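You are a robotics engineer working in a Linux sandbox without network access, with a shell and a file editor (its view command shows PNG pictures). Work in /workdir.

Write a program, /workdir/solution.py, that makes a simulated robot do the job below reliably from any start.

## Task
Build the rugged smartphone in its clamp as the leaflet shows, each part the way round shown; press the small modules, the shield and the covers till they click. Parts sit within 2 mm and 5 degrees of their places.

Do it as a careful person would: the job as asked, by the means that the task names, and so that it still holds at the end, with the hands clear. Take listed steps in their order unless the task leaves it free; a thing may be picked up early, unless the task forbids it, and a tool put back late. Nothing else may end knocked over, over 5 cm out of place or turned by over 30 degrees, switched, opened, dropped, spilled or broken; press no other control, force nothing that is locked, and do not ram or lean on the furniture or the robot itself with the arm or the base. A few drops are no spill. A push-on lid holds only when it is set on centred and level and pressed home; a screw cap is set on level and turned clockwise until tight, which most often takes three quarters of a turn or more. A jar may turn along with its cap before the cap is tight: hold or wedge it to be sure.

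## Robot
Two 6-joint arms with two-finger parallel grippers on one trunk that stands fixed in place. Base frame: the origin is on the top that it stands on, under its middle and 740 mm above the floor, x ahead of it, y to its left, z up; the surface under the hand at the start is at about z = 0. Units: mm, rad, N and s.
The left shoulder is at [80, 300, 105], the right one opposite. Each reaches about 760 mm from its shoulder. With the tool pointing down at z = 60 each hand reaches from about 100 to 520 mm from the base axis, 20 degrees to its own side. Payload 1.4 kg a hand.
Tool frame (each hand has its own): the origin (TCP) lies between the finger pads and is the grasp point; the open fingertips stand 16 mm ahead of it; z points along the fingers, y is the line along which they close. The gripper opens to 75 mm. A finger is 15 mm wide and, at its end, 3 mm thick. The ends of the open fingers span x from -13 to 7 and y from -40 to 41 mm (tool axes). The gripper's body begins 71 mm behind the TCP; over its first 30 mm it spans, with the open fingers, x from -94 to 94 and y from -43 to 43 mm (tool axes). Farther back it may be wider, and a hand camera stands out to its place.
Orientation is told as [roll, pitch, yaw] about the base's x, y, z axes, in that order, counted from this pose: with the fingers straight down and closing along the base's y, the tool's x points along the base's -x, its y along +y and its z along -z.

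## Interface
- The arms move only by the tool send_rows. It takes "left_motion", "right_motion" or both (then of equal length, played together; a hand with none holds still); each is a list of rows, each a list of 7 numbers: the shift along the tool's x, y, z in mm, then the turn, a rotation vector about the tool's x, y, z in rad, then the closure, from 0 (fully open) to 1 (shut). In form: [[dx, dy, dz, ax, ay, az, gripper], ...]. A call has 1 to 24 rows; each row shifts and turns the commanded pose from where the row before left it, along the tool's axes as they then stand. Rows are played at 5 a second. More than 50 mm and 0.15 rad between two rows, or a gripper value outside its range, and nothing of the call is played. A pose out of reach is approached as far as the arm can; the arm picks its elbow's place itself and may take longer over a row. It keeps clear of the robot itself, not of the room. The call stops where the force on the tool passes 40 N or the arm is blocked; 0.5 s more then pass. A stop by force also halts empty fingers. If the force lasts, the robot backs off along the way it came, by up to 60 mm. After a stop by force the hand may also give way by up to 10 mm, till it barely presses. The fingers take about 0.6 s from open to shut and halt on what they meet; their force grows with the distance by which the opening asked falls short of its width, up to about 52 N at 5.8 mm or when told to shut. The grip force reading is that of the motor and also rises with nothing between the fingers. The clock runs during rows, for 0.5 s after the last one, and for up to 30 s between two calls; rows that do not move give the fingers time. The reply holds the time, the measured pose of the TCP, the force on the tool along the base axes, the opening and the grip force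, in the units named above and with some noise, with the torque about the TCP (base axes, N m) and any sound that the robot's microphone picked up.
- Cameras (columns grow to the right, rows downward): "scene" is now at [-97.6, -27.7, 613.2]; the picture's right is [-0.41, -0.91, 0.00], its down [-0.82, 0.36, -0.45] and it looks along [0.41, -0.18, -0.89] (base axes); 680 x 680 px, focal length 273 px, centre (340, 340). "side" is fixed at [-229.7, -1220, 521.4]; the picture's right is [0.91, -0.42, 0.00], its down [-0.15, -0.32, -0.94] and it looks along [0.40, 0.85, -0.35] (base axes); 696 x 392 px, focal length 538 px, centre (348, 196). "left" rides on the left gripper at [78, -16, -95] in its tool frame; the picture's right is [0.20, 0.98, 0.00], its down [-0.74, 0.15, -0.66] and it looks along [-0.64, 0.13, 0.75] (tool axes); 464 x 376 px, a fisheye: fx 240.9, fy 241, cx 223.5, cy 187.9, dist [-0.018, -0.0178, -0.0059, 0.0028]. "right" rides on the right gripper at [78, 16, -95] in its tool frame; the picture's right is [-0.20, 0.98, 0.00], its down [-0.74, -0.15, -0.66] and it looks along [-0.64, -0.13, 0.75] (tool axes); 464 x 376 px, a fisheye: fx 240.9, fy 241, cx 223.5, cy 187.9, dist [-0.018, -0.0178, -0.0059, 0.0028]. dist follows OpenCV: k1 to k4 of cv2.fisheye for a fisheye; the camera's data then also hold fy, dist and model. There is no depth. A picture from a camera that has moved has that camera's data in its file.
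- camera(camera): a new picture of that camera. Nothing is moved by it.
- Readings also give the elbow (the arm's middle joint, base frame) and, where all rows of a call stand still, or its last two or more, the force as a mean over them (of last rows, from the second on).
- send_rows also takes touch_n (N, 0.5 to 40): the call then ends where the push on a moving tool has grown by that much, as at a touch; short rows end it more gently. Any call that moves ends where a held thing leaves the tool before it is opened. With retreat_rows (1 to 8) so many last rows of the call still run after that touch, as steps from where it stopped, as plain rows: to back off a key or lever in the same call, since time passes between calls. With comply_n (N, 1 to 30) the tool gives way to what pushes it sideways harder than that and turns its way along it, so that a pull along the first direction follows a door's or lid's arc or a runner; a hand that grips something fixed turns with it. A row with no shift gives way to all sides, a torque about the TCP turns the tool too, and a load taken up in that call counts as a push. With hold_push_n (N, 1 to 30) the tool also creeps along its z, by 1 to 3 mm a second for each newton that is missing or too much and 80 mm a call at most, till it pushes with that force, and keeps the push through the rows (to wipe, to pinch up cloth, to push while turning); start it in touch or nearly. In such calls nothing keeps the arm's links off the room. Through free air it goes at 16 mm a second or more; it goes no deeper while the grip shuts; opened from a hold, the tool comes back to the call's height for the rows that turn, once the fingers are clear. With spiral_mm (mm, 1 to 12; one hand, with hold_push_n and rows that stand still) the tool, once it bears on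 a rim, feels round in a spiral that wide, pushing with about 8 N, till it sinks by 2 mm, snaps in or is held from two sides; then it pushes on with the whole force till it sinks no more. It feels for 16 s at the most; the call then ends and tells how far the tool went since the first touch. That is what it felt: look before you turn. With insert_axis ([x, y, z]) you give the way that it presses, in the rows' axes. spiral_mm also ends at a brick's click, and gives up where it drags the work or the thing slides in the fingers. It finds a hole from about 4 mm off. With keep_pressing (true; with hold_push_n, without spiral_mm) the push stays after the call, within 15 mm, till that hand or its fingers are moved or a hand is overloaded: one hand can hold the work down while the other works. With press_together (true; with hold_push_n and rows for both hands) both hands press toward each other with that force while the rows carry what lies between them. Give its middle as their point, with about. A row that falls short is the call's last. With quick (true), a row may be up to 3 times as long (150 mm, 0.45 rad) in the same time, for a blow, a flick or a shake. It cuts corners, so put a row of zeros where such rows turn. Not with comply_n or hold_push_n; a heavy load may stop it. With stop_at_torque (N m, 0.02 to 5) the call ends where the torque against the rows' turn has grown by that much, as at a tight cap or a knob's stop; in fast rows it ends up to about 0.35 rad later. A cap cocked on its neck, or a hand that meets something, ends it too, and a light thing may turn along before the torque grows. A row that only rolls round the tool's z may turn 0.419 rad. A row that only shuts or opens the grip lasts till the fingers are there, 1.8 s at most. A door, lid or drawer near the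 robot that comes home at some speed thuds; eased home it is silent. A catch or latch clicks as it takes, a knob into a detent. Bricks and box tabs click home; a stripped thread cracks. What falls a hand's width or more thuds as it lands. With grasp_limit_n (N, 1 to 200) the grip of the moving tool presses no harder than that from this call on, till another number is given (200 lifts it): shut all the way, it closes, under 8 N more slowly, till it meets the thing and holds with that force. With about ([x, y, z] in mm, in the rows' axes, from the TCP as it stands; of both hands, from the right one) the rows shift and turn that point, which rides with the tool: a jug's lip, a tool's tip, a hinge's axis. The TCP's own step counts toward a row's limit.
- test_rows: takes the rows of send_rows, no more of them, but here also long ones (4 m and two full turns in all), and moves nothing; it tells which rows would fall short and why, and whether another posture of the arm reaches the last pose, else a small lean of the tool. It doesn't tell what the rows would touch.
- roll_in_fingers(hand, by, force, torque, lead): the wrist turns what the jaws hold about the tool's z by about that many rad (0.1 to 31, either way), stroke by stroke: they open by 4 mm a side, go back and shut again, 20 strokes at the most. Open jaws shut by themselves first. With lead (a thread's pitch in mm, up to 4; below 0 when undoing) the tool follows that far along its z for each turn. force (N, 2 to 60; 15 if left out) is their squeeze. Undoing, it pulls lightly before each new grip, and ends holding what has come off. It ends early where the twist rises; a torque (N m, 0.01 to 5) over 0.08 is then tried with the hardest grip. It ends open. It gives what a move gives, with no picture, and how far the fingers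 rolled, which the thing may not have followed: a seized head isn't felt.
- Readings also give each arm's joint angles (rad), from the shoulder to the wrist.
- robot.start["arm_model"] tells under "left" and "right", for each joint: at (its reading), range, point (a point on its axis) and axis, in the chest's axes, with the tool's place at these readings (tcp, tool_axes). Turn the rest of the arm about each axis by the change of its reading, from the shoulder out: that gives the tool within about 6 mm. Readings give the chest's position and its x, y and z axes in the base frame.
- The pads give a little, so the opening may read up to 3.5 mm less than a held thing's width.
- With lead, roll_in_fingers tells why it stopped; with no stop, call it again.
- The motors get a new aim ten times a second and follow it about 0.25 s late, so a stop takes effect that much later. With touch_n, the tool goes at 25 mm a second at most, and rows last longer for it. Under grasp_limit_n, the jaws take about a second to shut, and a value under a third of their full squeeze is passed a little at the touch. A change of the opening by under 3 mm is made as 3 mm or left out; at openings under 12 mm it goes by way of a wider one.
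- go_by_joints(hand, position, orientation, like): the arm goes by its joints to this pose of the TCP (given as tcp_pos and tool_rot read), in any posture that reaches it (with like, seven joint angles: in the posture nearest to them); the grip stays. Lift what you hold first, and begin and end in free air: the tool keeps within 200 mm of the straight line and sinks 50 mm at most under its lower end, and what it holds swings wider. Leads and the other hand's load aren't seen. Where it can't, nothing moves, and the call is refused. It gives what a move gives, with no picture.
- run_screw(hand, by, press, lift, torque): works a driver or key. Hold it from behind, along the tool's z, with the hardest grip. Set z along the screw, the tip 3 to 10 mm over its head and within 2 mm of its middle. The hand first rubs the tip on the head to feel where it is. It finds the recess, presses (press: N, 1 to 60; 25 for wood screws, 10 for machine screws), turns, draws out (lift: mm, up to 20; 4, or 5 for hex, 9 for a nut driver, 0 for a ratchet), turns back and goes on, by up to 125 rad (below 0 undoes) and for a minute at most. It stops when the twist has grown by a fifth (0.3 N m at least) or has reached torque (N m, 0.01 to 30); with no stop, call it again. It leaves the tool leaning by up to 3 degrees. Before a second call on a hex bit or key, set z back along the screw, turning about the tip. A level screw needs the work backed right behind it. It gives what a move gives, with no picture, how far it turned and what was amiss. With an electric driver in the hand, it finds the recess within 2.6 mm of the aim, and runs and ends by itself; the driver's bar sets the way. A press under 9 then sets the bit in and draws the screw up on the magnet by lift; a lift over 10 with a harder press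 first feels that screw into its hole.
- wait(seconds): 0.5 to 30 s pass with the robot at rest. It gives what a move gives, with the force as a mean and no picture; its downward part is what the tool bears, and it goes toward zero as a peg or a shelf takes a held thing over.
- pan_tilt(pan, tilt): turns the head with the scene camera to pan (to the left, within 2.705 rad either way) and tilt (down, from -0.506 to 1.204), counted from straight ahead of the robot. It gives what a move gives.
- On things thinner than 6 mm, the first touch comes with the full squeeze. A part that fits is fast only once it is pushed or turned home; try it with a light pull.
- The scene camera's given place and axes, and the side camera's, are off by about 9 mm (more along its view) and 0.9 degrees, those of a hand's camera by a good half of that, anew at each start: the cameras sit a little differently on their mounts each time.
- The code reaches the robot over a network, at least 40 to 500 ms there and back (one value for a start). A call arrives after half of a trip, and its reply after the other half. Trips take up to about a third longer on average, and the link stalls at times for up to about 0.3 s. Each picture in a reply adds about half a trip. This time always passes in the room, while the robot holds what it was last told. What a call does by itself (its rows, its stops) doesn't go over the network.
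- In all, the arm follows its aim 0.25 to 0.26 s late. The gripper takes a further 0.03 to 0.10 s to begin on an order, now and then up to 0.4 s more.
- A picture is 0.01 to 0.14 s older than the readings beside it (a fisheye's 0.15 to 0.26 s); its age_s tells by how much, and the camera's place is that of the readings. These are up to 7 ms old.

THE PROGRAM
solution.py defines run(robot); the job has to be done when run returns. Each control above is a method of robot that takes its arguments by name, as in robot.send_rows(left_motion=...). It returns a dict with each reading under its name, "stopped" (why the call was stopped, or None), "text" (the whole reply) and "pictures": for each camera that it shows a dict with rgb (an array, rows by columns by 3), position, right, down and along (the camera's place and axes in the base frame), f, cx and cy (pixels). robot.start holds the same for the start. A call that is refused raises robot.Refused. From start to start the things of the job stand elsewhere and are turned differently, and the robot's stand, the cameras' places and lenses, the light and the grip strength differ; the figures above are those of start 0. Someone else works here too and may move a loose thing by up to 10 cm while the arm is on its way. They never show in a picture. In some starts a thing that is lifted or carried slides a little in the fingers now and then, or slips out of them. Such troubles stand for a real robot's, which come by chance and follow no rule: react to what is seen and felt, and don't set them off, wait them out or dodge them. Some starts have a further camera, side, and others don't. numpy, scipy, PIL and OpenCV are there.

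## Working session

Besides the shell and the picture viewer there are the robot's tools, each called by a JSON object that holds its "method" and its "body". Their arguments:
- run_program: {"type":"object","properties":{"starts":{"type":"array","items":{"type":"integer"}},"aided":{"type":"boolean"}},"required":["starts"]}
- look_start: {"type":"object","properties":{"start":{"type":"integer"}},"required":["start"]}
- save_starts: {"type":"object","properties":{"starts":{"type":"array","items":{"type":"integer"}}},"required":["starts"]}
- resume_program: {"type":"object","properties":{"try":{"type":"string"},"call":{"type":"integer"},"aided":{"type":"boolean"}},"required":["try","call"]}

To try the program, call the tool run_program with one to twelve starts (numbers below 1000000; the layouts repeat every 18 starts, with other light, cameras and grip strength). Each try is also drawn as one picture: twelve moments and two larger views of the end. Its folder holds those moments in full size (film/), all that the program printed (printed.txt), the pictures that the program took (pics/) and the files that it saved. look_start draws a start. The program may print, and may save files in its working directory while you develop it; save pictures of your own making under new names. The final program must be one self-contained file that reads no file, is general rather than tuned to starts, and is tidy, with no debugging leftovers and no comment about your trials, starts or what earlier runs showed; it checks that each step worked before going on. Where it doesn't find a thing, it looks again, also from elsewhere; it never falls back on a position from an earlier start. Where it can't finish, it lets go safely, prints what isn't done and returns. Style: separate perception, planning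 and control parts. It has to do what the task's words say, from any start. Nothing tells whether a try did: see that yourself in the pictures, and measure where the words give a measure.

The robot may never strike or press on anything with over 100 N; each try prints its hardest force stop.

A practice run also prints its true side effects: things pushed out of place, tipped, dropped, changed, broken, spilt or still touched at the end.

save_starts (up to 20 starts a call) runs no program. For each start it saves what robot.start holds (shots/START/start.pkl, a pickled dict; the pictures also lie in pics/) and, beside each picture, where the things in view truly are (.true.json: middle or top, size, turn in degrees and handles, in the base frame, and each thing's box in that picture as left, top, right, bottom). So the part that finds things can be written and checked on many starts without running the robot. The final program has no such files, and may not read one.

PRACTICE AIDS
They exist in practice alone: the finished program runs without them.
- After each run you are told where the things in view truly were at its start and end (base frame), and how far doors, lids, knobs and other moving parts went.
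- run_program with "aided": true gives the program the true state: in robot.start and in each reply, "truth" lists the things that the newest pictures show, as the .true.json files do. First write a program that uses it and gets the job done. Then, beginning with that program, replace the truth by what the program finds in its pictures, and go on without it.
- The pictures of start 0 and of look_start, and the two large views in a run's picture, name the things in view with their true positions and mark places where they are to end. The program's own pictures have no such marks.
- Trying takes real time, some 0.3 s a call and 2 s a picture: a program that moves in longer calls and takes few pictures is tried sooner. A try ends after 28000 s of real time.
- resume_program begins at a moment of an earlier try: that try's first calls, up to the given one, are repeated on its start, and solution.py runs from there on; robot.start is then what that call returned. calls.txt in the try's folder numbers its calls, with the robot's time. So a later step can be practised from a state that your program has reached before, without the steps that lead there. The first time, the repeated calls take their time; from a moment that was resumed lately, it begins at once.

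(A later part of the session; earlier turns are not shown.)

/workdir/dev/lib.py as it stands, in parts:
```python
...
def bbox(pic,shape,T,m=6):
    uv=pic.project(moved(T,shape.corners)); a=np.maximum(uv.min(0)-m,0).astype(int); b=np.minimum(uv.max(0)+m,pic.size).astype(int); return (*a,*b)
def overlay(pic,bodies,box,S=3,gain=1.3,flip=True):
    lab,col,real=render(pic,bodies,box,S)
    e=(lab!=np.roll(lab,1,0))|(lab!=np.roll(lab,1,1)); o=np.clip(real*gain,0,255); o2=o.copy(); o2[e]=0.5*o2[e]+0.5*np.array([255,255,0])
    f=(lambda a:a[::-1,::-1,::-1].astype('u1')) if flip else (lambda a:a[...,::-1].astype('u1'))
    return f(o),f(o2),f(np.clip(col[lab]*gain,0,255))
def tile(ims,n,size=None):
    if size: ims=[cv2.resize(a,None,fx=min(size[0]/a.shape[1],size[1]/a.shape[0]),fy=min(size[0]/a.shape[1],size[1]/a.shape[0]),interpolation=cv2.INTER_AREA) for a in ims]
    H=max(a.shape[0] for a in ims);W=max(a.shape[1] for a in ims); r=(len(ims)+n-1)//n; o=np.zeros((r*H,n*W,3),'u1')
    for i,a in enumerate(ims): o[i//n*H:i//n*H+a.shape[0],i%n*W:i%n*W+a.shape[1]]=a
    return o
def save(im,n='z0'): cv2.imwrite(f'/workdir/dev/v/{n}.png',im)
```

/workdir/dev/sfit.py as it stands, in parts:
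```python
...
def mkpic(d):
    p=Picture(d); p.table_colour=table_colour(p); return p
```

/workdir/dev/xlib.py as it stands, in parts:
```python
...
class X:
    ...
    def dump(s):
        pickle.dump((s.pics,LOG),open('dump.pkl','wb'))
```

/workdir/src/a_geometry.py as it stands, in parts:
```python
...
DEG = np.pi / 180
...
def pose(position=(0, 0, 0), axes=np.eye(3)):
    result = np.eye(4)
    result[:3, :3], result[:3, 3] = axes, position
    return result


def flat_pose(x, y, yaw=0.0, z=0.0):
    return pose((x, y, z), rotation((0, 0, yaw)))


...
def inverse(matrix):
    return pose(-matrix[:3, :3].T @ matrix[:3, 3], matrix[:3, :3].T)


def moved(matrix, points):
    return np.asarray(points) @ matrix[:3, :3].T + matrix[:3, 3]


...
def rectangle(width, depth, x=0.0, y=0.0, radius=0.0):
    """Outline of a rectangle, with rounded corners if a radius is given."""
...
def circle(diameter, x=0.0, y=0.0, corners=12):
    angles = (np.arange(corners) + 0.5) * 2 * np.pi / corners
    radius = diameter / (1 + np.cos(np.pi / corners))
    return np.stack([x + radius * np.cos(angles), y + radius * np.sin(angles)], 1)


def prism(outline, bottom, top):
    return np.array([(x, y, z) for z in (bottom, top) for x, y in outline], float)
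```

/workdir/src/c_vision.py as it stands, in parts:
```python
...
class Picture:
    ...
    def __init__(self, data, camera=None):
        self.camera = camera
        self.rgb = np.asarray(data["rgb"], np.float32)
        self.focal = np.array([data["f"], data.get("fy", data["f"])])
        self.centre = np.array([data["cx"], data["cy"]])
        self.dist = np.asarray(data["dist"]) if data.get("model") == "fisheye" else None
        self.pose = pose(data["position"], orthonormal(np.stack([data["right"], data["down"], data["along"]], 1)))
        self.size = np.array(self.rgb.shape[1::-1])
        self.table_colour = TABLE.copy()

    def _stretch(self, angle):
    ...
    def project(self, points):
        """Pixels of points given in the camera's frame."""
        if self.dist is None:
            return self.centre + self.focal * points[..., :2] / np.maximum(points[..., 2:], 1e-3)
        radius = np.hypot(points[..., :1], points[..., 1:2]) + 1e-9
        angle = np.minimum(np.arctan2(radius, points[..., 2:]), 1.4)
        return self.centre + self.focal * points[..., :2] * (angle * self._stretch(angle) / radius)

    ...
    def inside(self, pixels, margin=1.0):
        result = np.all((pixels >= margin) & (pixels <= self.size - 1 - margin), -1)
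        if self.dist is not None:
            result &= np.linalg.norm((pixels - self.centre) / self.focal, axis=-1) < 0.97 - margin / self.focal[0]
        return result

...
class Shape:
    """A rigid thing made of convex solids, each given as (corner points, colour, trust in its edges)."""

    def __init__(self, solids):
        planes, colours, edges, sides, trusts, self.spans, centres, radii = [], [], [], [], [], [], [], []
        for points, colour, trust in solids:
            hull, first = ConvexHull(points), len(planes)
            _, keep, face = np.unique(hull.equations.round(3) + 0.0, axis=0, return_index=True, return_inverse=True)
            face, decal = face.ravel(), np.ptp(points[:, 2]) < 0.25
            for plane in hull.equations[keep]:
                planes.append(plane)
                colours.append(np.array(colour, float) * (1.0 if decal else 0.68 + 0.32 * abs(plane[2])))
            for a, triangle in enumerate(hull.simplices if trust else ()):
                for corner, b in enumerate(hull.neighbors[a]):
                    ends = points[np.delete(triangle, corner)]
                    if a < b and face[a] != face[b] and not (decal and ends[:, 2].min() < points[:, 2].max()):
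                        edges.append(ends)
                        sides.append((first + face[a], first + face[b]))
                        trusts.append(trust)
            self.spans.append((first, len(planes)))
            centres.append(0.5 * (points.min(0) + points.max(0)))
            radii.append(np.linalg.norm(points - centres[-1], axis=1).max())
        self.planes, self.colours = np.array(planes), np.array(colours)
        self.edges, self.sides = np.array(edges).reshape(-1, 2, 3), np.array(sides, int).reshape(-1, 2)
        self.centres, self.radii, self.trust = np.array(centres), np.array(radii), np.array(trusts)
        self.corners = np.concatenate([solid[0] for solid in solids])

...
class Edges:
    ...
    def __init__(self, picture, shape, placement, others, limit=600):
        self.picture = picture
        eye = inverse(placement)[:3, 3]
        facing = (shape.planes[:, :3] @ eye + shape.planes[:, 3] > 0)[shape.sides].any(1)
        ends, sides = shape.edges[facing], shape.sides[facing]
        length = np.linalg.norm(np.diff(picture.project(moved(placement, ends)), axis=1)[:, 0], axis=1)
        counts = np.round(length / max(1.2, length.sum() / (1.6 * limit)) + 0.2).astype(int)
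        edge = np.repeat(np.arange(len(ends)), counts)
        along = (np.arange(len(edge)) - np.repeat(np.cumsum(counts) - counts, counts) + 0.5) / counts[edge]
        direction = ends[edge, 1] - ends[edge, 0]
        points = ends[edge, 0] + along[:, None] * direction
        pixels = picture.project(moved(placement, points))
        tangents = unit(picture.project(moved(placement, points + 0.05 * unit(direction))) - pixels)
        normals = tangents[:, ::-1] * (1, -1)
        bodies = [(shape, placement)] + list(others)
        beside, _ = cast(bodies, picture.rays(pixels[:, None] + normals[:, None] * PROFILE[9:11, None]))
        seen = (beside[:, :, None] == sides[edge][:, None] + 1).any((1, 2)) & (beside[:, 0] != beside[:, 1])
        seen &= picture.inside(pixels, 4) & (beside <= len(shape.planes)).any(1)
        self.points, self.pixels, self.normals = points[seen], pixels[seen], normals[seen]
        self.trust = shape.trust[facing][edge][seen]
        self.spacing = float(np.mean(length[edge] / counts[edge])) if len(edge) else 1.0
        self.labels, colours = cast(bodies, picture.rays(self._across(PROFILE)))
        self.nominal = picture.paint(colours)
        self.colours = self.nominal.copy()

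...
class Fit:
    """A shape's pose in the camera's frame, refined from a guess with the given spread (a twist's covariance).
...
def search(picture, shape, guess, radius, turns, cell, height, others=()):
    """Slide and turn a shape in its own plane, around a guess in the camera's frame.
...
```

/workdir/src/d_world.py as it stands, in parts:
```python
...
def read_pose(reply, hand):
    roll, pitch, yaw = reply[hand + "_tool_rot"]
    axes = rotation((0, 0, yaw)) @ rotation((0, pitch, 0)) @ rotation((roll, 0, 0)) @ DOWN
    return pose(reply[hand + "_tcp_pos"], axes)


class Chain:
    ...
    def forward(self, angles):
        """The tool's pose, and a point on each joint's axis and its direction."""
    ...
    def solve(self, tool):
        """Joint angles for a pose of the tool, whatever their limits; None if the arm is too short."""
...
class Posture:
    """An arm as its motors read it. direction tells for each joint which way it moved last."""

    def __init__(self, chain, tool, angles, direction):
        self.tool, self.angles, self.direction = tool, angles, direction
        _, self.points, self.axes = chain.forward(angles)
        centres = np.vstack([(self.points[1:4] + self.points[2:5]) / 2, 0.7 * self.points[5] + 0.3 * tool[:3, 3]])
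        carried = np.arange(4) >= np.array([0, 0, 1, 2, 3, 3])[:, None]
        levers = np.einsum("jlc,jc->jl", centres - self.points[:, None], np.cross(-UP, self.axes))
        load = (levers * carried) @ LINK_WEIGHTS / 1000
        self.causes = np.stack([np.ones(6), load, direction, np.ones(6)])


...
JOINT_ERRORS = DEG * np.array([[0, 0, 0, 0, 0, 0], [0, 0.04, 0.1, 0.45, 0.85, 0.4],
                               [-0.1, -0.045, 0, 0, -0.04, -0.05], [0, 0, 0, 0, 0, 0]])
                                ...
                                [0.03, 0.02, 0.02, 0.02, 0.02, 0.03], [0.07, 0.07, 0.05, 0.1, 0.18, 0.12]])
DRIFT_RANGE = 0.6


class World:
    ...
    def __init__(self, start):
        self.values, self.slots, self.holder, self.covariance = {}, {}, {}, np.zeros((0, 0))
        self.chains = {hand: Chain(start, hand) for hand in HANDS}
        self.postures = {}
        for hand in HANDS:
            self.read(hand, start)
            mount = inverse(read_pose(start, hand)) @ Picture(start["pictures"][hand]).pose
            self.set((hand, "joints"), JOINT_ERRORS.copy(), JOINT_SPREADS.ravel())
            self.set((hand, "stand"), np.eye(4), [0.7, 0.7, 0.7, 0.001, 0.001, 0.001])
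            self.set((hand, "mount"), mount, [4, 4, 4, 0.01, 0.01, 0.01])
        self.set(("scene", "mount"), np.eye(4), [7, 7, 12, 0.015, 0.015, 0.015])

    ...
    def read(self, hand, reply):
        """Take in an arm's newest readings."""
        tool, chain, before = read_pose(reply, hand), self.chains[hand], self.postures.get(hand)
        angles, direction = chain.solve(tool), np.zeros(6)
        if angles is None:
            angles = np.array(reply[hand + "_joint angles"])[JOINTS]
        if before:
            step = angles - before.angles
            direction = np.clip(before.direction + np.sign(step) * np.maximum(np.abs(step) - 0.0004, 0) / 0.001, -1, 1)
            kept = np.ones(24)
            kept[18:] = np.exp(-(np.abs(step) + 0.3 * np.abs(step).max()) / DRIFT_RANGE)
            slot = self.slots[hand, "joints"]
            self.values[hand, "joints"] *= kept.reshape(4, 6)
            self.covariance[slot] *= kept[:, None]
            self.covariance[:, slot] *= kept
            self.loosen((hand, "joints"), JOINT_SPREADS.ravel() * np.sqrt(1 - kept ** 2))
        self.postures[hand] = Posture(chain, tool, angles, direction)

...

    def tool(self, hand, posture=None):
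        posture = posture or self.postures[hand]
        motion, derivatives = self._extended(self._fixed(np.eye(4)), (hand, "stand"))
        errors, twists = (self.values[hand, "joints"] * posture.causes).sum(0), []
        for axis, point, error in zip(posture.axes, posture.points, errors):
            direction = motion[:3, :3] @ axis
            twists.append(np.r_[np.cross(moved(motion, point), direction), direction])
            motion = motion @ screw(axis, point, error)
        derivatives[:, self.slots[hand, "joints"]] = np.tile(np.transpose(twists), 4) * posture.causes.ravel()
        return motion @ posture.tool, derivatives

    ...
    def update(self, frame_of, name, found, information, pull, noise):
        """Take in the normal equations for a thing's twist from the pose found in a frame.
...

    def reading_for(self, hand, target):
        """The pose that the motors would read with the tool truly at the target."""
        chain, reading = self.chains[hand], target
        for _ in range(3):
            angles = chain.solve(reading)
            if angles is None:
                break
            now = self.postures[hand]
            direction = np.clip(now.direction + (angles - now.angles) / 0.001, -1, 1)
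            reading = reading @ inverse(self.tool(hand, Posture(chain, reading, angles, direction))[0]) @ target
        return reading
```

View /workdir/dev/v/z0.png

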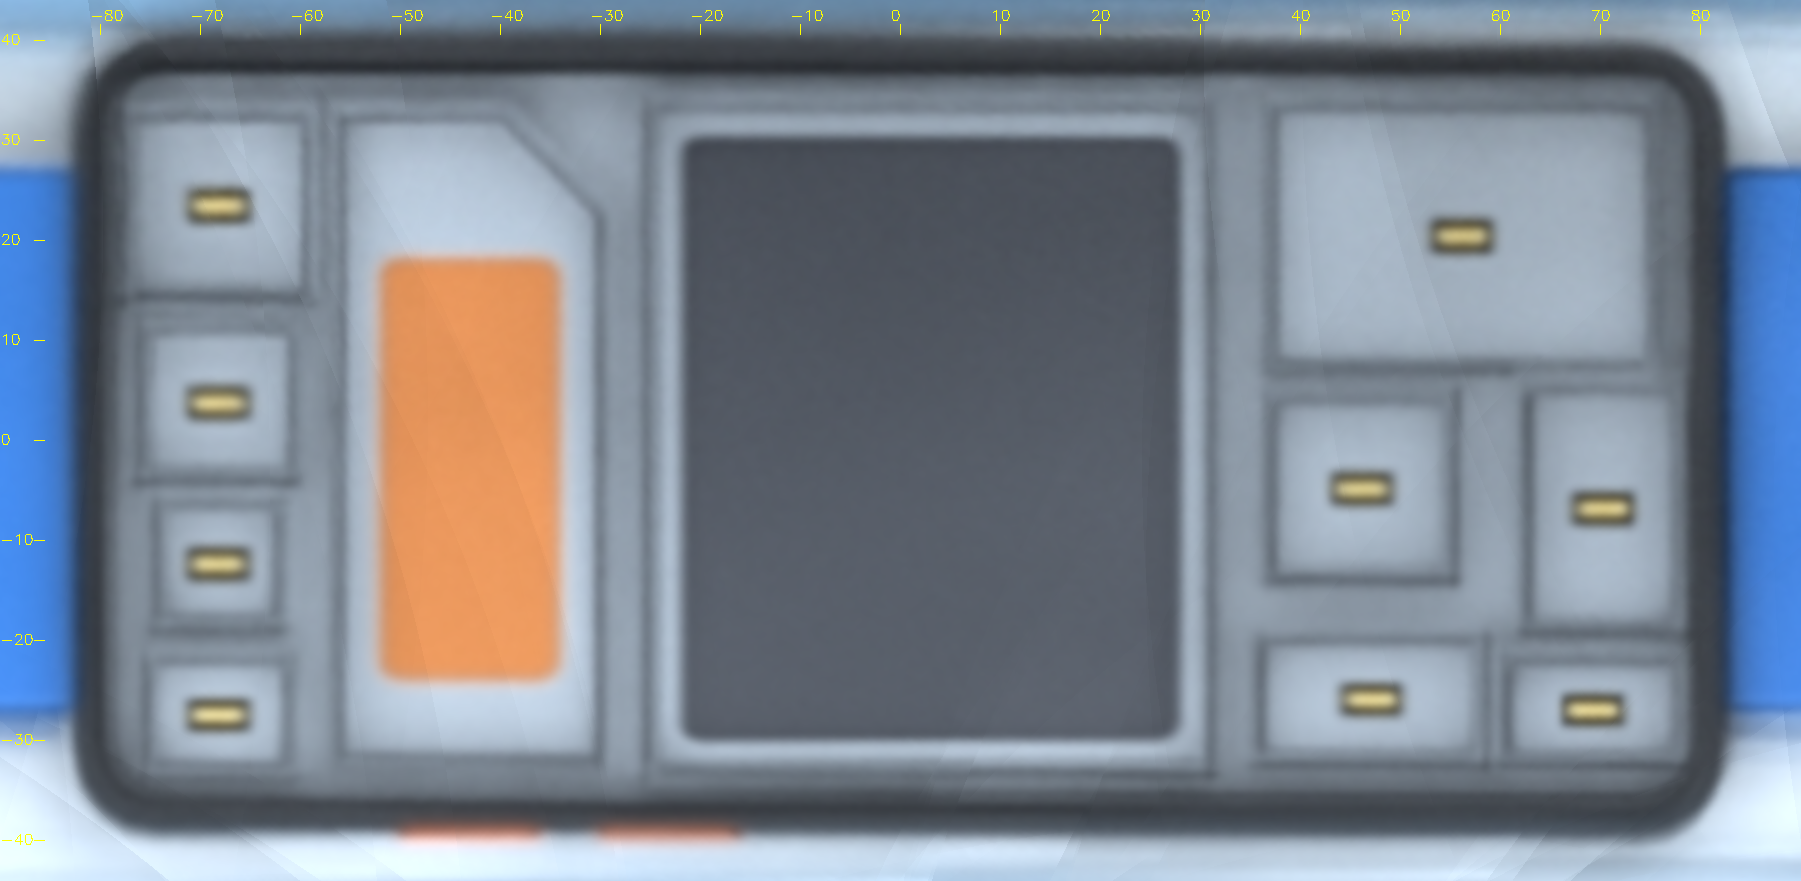

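```bash
cd /workdir && cat > src/b_shapes.py <<'E'
# ======================================================================================
# What the things look like. Each thing's frame has its origin in the middle of its foot;
# x runs along the phone toward its speaker end and y away from the robot, as in the leaflet.
# ======================================================================================

TABLE = np.array([112.0, 148.0, 178.0])
FLOOR = 18.0


def solid(outline, top, colour, bottom=0.0, trust=1.0):
    return prism(outline, bottom, top), colour, trust


def label(outline, height, colour, trust=1.0):
    return solid(outline, height, colour, height - 0.1, trust)


def ring(outer, inner, top, colour, bottom=0.0, trust=1.0):
    return [solid([outer[i - 1], outer[i], inner[i], inner[i - 1]], top, colour, bottom, trust) for i in range(len(outer))]


def cover_outline(width, side):
    """A cover for one end of the phone: the two corners on that side are round."""
    rounded, square = rectangle(width, 78, radius=8), rectangle(width, 78)
    return np.vstack([rounded[rounded[:, 0] * side > 0], square[square[:, 0] * side < 0]])


BOARD_OUTLINE = np.array([(12, 22), (3, 31), (-12, 31), (-12, -31), (12, -31)])

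SOLIDS = {
    "large black camera": [
        solid(rectangle(16, 16), 7.5, (52, 52, 52)),
        solid(circle(13.0), 8.9, (50, 50, 50)),
        label(circle(8.0), 9.0, (52, 54, 72))],
    "small teal camera": [
        solid(rectangle(10, 10), 7.5, (30, 125, 120)),
        solid(circle(8.0), 8.9, (45, 45, 48)),
        label(circle(5.0), 9.0, (52, 54, 72))],
    "white earpiece": [
        solid(rectangle(12, 9), 6.9, (205, 205, 200)),
        label(rectangle(8.0, 3.0), 7.0, (45, 45, 45))],
    "gold camera": [
        solid(rectangle(13, 13), 7.5, (180, 145, 70)),
        solid(circle(10.5), 8.9, (45, 45, 48)),
        label(circle(6.5), 9.0, (52, 54, 72))],
    "green main board": [
        solid(BOARD_OUTLINE, 1.5, (45, 105, 65)),
        solid(rectangle(17.0, 31.0, 0, -7.0), 6.8, (170, 172, 175)),
        label(rectangle(14.0, 28.0, 0, -7.0), 6.9, (45, 105, 65)),
        label(rectangle(11.0, 12.0, 0, -1.0), 7.0, (52, 52, 52)),
        label(rectangle(9.0, 8.0, 0, -15.0), 7.0, (52, 52, 52)),
        solid(rectangle(11.0, 10.0, -3.0, 21.0), 2.6, (52, 52, 52)),
        solid(rectangle(16.0, 3.0, 0, -27.5), 3.0, (205, 205, 200))],
    "copper shield": [
        solid(rectangle(21.0, 35.0), 6.0, (160, 95, 55))],
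    "red headphone jack": [
        solid(rectangle(15, 8), 6.9, (185, 55, 42)),
        label(rectangle(2.0, 6.0, -4.0), 7.0, (175, 130, 60)),
        label(rectangle(2.0, 6.0), 7.0, (175, 130, 60)),
        label(rectangle(2.0, 6.0, 4.0), 7.0, (175, 130, 60))],
    "blue charging module": [
        solid(rectangle(13, 22), 1.5, (35, 52, 105)),
        solid(rectangle(12.0, 15.0), 7.0, (45, 95, 185))],
    "loudspeaker": [
        solid(rectangle(36, 24), 7.8, (72, 72, 74)),
        label(rectangle(20.0, 16.0), 7.9, (185, 185, 188)),
        label(rectangle(16.0, 12.0), 8.0, (48, 48, 48))],
    "silver buzzer": [
        solid(rectangle(20, 10), 6.9, (170, 172, 178)),
        label(rectangle(10.0, 7.0), 7.0, (135, 75, 165))],
    "yellow card reader": [
        solid(rectangle(16, 16), 6.9, (205, 178, 55)),
        label(rectangle(12.0, 12.0), 7.0, (165, 168, 175))],
    "silver battery": [
        solid(rectangle(54, 57.0, 0, -3.5), 9.0, (185, 185, 187)),
        solid(rectangle(54, 7.0, 0, 28.5), 9.0, (45, 95, 185)),
        label(rectangle(12.0, 12.0, 0, -18.0), 9.1, (95, 95, 95), trust=0)],
    "black camera cover": [
        solid(cover_outline(56, -1), 8.0, (48, 48, 50)),
        solid(rectangle(21.0, 55.0, -14.0, 7.0, 5), 13.8, (72, 73, 78)),
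        label(circle(15.0, -14.0, 23.0, 16), 13.9, (170, 170, 172)),
        label(circle(12.0, -14.0, 23.0, 16), 14.0, (42, 45, 62)),
        label(circle(12.0, -14.0, 3.5), 13.9, (170, 170, 172)),
        label(circle(9.0, -14.0, 3.5), 14.0, (42, 45, 62)),
        label(circle(9.0, -14.0, -12.5), 13.9, (170, 170, 172)),
        label(circle(6.0, -14.0, -12.5), 14.0, (42, 45, 62))],
    "grey speaker cover": [
        solid(cover_outline(50, 1), 8.0, (92, 95, 103)),
        solid(rectangle(22.0, 54.0, 0, 0, 5), 13.9, (80, 83, 90)),
        *[label(rectangle(14.0, 1.4, 0, 7.5 + 3.5 * slot), 14.0, (45, 46, 48)) for slot in range(5)]],
    "orange battery door": [
        solid(rectangle(58, 78), 8.0, (205, 100, 42)),
        solid(rectangle(18.0, 44.0, 0, 0, 4), 14.0, (58, 58, 58))],
}
E
cat > src/c_parts.py <<'E'
E
rm src/c_parts.py
cat > dev/t.py <<'E'
exec(open('dev/lib.py').read());exec(open('dev/sfit.py').read())
D={}
for run in ('005_start1','005_start8'):
    pics,L=pickle.load(open(f'runs/{run}/dump.pkl','rb'))
    for tag,h,r,l in pics:
        for t in r['truth']:
            if t['name']=='leaflet': continue
            p=mkpic(r['pictures'][h]); c=moved(inverse(p.pose),t['centre']); d=np.linalg.norm(c); uv=p.project(c)
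            if d<200 and p.inside(uv,30) and uv[1]<140: D.setdefault(t['name'],[]).append((d,p,uv,t))
ims=[]
for k in SOLIDS:
    sh=Shape(SOLIDS[k]); d,p,uv,t=sorted(D[k],key=lambda a:a[0])[0]; G=inverse(p.pose)@flat_pose(*t['centre'][:2],t['yaw']*DEG)
    t0=time.time(); s=search(p,sh,G,22,np.arange(-6,7,3)*DEG,0.8,t['size'][2]); t1=time.time(); f=Fit(p,sh,s[0][1],[3,3,8,.04,.04,.06]); print(k,'%.2f %.2f %d  %.2fs %.2fs'%(s[0][0],f.support,f.count,t1-t0,time.time()-t1))
    b=bbox(p,sh,f.pose); o=overlay(p,[(sh,f.pose)],b,max(2,int(300/max(b[2]-b[0],b[3]-b[1]))+1)); ims+=[o[1],o[2]]
save(tile(ims,6,(300,300)))
E
export OMP_NUM_THREADS=1; python dev/t.py
```

```text
large black camera 0.76 0.81 241  0.01s 0.01s
small teal camera 0.65 0.78 153  0.01s 0.01s
white earpiece 0.80 0.77 125  0.01s 0.01s
gold camera 0.72 0.78 180  0.01s 0.01s
green main board 0.66 0.78 728  0.02s 0.03s
copper shield 0.53 0.75 202  0.01s 0.01s
red headphone jack 0.77 0.80 174  0.01s 0.01s
blue charging module 0.77 0.79 197  0.01s 0.01s
loudspeaker 0.73 0.80 400  0.01s 0.02s
silver buzzer 0.76 0.77 148  0.01s 0.01s
yellow card reader 0.82 0.83 216  0.01s 0.01s
silver battery 0.75 0.80 557  0.03s 0.02s
black camera cover 0.78 0.76 968  0.03s 0.04s
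grey speaker cover 0.48 0.58 865  0.03s 0.04s
orange battery door 0.81 0.81 504  0.03s 0.02s
```

View /workdir/dev/v/z0.png

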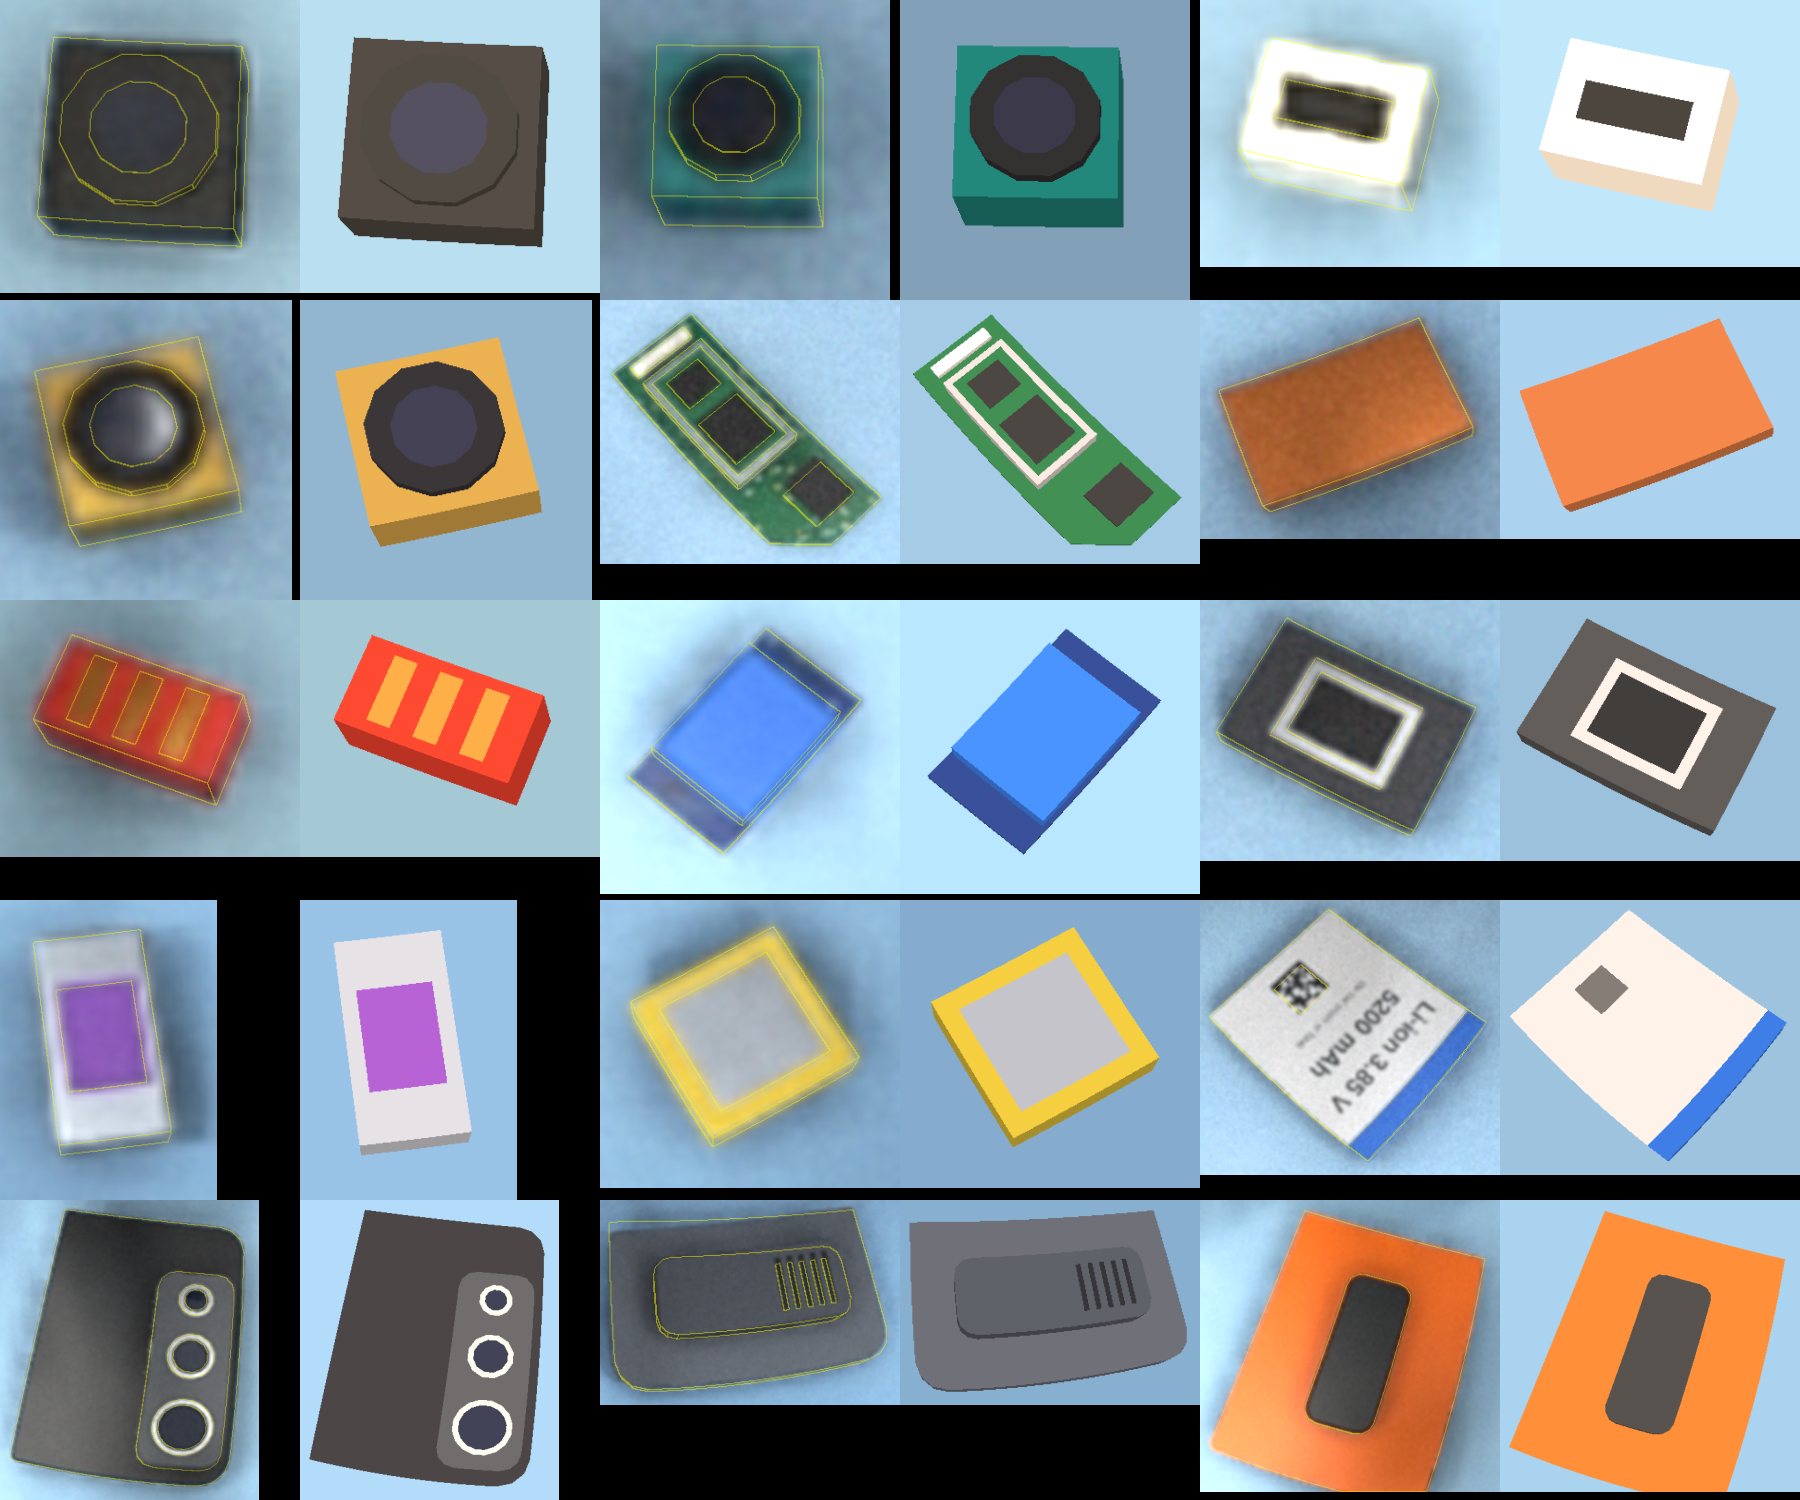

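```bash
cd /workdir && cat >> src/b_shapes.py <<'E'


class Part:
    """place is the middle of its foot in the phone's frame. turns counts the ways round that look the same.

    Each grip is (axis that the fingers close along, x, y, width, least height of the fingertips over the foot)."""

    def __init__(self, name, place, turns, clicks, grips):
        self.name, self.place, self.turns, self.clicks, self.grips = name, pose(place), turns, clicks, grips
        corners = np.concatenate([points for points, _, _ in SOLIDS[name]])
        self.size = np.ptp(corners, axis=0)
        self.radius = np.hypot(*self.size[:2]) / 2


def across(width, depth, height=2.6):
    return [("x", 0, 0, width, height), ("y", 0, 0, depth, height)]


# In the order of the leaflet's steps.
PARTS = {part.name: part for part in (
    Part("large black camera", (-68, 23, FLOOR), 4, True, across(16, 16)),
    Part("small teal camera", (-68, -12.5, FLOOR), 4, True, across(10, 10)),
    Part("white earpiece", (-68, -27.5, FLOOR), 2, True, across(12, 9)),
    Part("gold camera", (-68, 3.5, FLOOR), 4, True, across(13, 13)),
    Part("green main board", (-43, 0, FLOOR), 1, False, [("x", 0, -4, 17, 2.8), ("y", 0, -7, 31, 3.6)]),
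    Part("copper shield", (-43, -7, FLOOR + 1.5), 2, True, across(21, 35, 2.0)),
    Part("red headphone jack", (69, -27, FLOOR), 2, True, across(15, 8)),
    Part("blue charging module", (70, -7, FLOOR), 2, True, across(12, 15)),
    Part("loudspeaker", (56, 20, FLOOR), 2, True, across(36, 24)),
    Part("silver buzzer", (47, -26, FLOOR), 2, True, across(20, 10)),
    Part("yellow card reader", (46, -5, FLOOR), 4, True, across(16, 16)),
    Part("silver battery", (3, 0, FLOOR), 1, False, across(54, 64, 3.0)),
    Part("black camera cover", (-54, 0, 22), 1, True, [("x", -14, 0, 21, 9.0), ("y", -14, 7, 55, 9.0)]),
    Part("grey speaker cover", (57, 0, 22), 1, True, [("x", 0, 0, 22, 9.0), ("y", 0, 0, 54, 9.0)]),
    Part("orange battery door", (3, 0, 22), 2, True, [("x", 0, 0, 18, 9.0), ("y", 0, 0, 44, 9.0)]))}


def phone_solids():
    """The empty phone in its clamp; the frame's origin is on the table under the phone's middle."""
    inner = rectangle(158.5, 72.1, radius=5)
    solids = [solid(rectangle(245.4, 86.9), 6.7, (150, 150, 152), trust=0.15),
              *[solid(rectangle(14, 53.8, side * 89.2), 17.9, (42, 88, 158), 6.7) for side in (1, -1)],
              solid(rectangle(5, 16, 107), 22, (150, 150, 152), 6.7, trust=0),
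              solid(rectangle(8, 12, 118), 23, (40, 40, 40), 11, trust=0),
              solid(inner, FLOOR, (100, 102, 107), 14, trust=0),
              *ring(rectangle(164.5, 78.1, radius=8), inner, 22, (45, 46, 48), 14, trust=0.4),
              label(rectangle(17.8, 41.9, -43, -3, 1.5), FLOOR + 0.1, (152, 92, 50)),
              label(rectangle(49.7, 59.9, 3.05, 0, 1.5), FLOOR + 0.1, (57, 59, 65))]
    for part in PARTS.values():
        x, y, z = part.place[:3, 3]
        if part.clicks and z == FLOOR:
            solids += [label(rectangle(6.6, 3.8, x, y), FLOOR + 0.14, (45, 45, 45)),
                       label(rectangle(3.8, 1.7, x, y), FLOOR + 0.24, (190, 165, 90))]
    return solids


# Three cross sections of a finger in the tool's frame, from its tip back; y counts from the pad outward.
FINGER = np.array([[(6.5, -0.1, 12.7), (-3.5, -0.3, 11.9), (6.7, 2.6, 13.0), (-3.5, 2.4, 11.9)],
                   [(9.9, 0.3, -3.0), (-14.5, -0.1, 1.3), (7.5, 6.3, -10.6), (-9.8, 5.9, 1.2)],
                   [(18.8, 3.3, -62.1), (-52.7, 2.4, -42.3), (6.4, 25.9, -58.1), (-41.7, 27.0, -46.3)]])


def finger_solids(gap):
    return [((FINGER[i:i + 2].reshape(-1, 3) + (0, gap / 2, 0)) * (1, side, 1), (52, 54, 56), 1.0)
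            for side in (1, -1) for i in (0, 1)]
E
python - <<'E'
s=open('/workdir/src/c_vision.py').read()
s=s.replace('''    def __init__(self, solids):
        planes,''','''    def __init__(self, solids, outline_only=False):
        self.outline_only = outline_only
        planes,''')
s=s.replace('''        seen &= picture.inside(pixels, 4) & (beside <= len(shape.planes)).any(1)
''','''        seen &= picture.inside(pixels, 4) & (beside <= len(shape.planes)).any(1)
        if shape.outline_only:
            seen &= ((beside == 0) | (beside > len(shape.planes))).any(1)
''')
s=s.replace('''        self.table_colour = TABLE.copy()
''','''        colours = self.rgb[::4, ::4].reshape(-1, 3)
        red, _, blue = ((colours + 1) / (colours[:, 1:2] + 1)).T
        bluish = (red > 0.6) & (red < 0.95) & (blue > red * 1.18) & (blue < 1.45) & (colours[:, 1] > 50)
        self.table_colour = np.median(colours[bluish], 0) if bluish.sum() > 50 else TABLE.copy()
''')
open('/workdir/src/c_vision.py','w').write(s)
s=open('/workdir/src/d_world.py').read()
a=s.index('    def reading_for')
s=s[:a]+'''    def errors(self, hand, angles):
        """What the joints would truly have beyond their readings at these angles."""
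        posture = Posture(self.chains[hand], None, angles, np.zeros(6))
        return (self.values[hand, "joints"] * posture.causes)[:2].sum(0)

    def angles_for(self, hand, target):
        """The angles that the motors would read with the tool truly at the target; None if it is too far."""
        angles = self.chains[hand].solve(inverse(self.values[hand, "stand"]) @ target)
        return None if angles is None else angles - self.errors(hand, angles)
'''
s=s.replace('''        self.tool, self.angles, self.direction = tool, angles, direction
        _, self.points, self.axes = chain.forward(angles)
''','''        self.angles, self.direction = angles, direction
        self.tool, self.points, self.axes = chain.forward(angles)
''').replace("0.3 * tool[:3, 3]","0.3 * self.tool[:3, 3]").replace("def __init__(self, chain, tool, angles, direction)","def __init__(self, chain, angles, direction)")
s=s.replace("Posture(chain, tool, angles, direction)","Posture(chain, angles, direction)").replace("Posture(self.chains[hand], None, angles","Posture(self.chains[hand], angles")
s=s.replace('''        tool, chain, before = read_pose(reply, hand), self.chains[hand], self.postures.get(hand)
        angles, direction = chain.solve(tool), np.zeros(6)
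''','''        chain, before = self.chains[hand], self.postures.get(hand)
        angles, direction = chain.solve(read_pose(reply, hand)), np.zeros(6)
        self.gaps[hand] = reply[hand + "_finger_gap"]
''').replace("        self.postures = {}\n","        self.postures, self.gaps = {}, {}\n")
s=s.replace('''    def tool(self, hand, posture=None):
        posture = posture or self.postures[hand]
''','''    def tool(self, hand):
        posture = self.postures[hand]
''')
s=s.replace("np.sign(step) * np.maximum(np.abs(step) - 0.0004, 0) / 0.001, -1, 1)","step / SLACK, -1, 1)")
s=s.replace("DRIFT_RANGE = 0.6\n","DRIFT_RANGE = 0.6\nSLACK = np.maximum(np.abs(JOINT_ERRORS[2]), 0.04 * DEG)\n")
open('/workdir/src/d_world.py','w').write(s)
E
cat > dev/t.py <<'E'
import json,numpy as np
for s in range(18):
    T={}
    for c in ('scene','left','right','side'):
        try: T.update({t['name']:t for t in json.load(open(f'shots/{s}/pics/000_{c}.true.json'))['things']})
        except FileNotFoundError: pass
    L=T.pop('leaflet'); P=np.array([t['centre'][:2] for t in T.values()]); r=np.array([np.hypot(*t['size'][:2])/2 for t in T.values()])
    D=np.linalg.norm(P[:,None]-P,axis=2)-r-r[:,None]+np.eye(len(P))*999
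    db=np.minimum(np.hypot(P[:,0]-60,P[:,1]-300),np.hypot(P[:,0]-60,P[:,1]+300))
    print(s,len(P),'leaf',L['centre'][:2],L['yaw'],L['size'],'gap %.0f'%D.min(),'base %.0f..%.0f'%(db.min(),db.max()),'pole %.0f'%np.hypot(*P.T).min(),'far',[(tuple(p-[L['centre'][0]-96,L['centre'][1]])) for p in P.astype(int).tolist() for p in [np.array(p)] if p[0]>L['centre'][0]-96-30][:3].__repr__().replace('np.float64',''))
E
python dev/t.py
```

```text
0 13 leaf [511.0, -123.0] -91.0 [420.0, 193.0, 265.0] gap 10 base 124..429 pole 129 far []
1 15 leaf [524.0, 0.0] -90.0 [420.0, 193.0, 265.0] gap 26 base 139..408 pole 180 far []
2 15 leaf [600.0, -20.0] -92.0 [420.0, 193.0, 265.0] gap 18 base 214..463 pole 220 far []
3 15 leaf [615.0, 31.0] -89.0 [420.0, 193.0, 265.0] gap 19 base 133..489 pole 178 far [((-5.0), (286.0))]
4 15 leaf [607.0, 26.0] -90.0 [420.0, 193.0, 265.0] gap 13 base 165..503 pole 245 far [((-29.0), (1.0)), ((-9.0), (-238.0)), ((-27.0), (-344.0))]
5 15 leaf [562.0, 24.0] -91.0 [420.0, 193.0, 265.0] gap 19 base 127..402 pole 126 far []
6 15 leaf [549.0, -58.0] -88.0 [420.0, 193.0, 265.0] gap 28 base 121..457 pole 145 far [((28.0), (271.0)), ((63.0), (332.0))]
7 14 leaf [574.0, -200.0] -90.0 [420.0, 193.0, 265.0] gap 31 base 103..496 pole 110 far []
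8 14 leaf [570.0, -47.0] -89.0 [420.0, 193.0, 265.0] gap 24 base 178..440 pole 84 far []
9 15 leaf [609.0, -32.0] -91.0 [420.0, 193.0, 265.0] gap 37 base 155..504 pole 157 far [((48.0), (-321.0))]
10 15 leaf [612.0, 137.0] -90.0 [420.0, 193.0, 265.0] gap 22 base 171..453 pole 247 far [((-29.0), (313.0))]
11 15 leaf [622.0, 66.0] -90.0 [420.0, 193.0, 265.0] gap 21 base 122..463 pole 108 far []
12 15 leaf [624.0, -50.0] -90.0 [420.0, 193.0, 265.0] gap 10 base 133..495 pole 141 far [((-14.0), (283.0)), ((-12.0), (-303.0))]
13 15 leaf [564.0, 28.0] -91.0 [420.0, 193.0, 265.0] gap 35 base 135..461 pole 86 far [((-14.0), (-395.0))]
14 13 leaf [574.0, 50.0] -90.0 [420.0, 193.0, 265.0] gap 18 base 128..432 pole 82 far [((8.0), (-306.0))]
15 15 leaf [611.0, 90.0] -92.0 [420.0, 193.0, 265.0] gap 19 base 148..417 pole 217 far []
16 14 leaf [624.0, -50.0] -90.0 [420.0, 193.0, 265.0] gap 37 base 123..519 pole 241 far [((51.0), (-259.0))]
17 15 leaf [592.0, 59.0] -88.0 [420.0, 193.0, 265.0] gap 13 base 157..473 pole 280 far [((-28.0), (18.0))]
```

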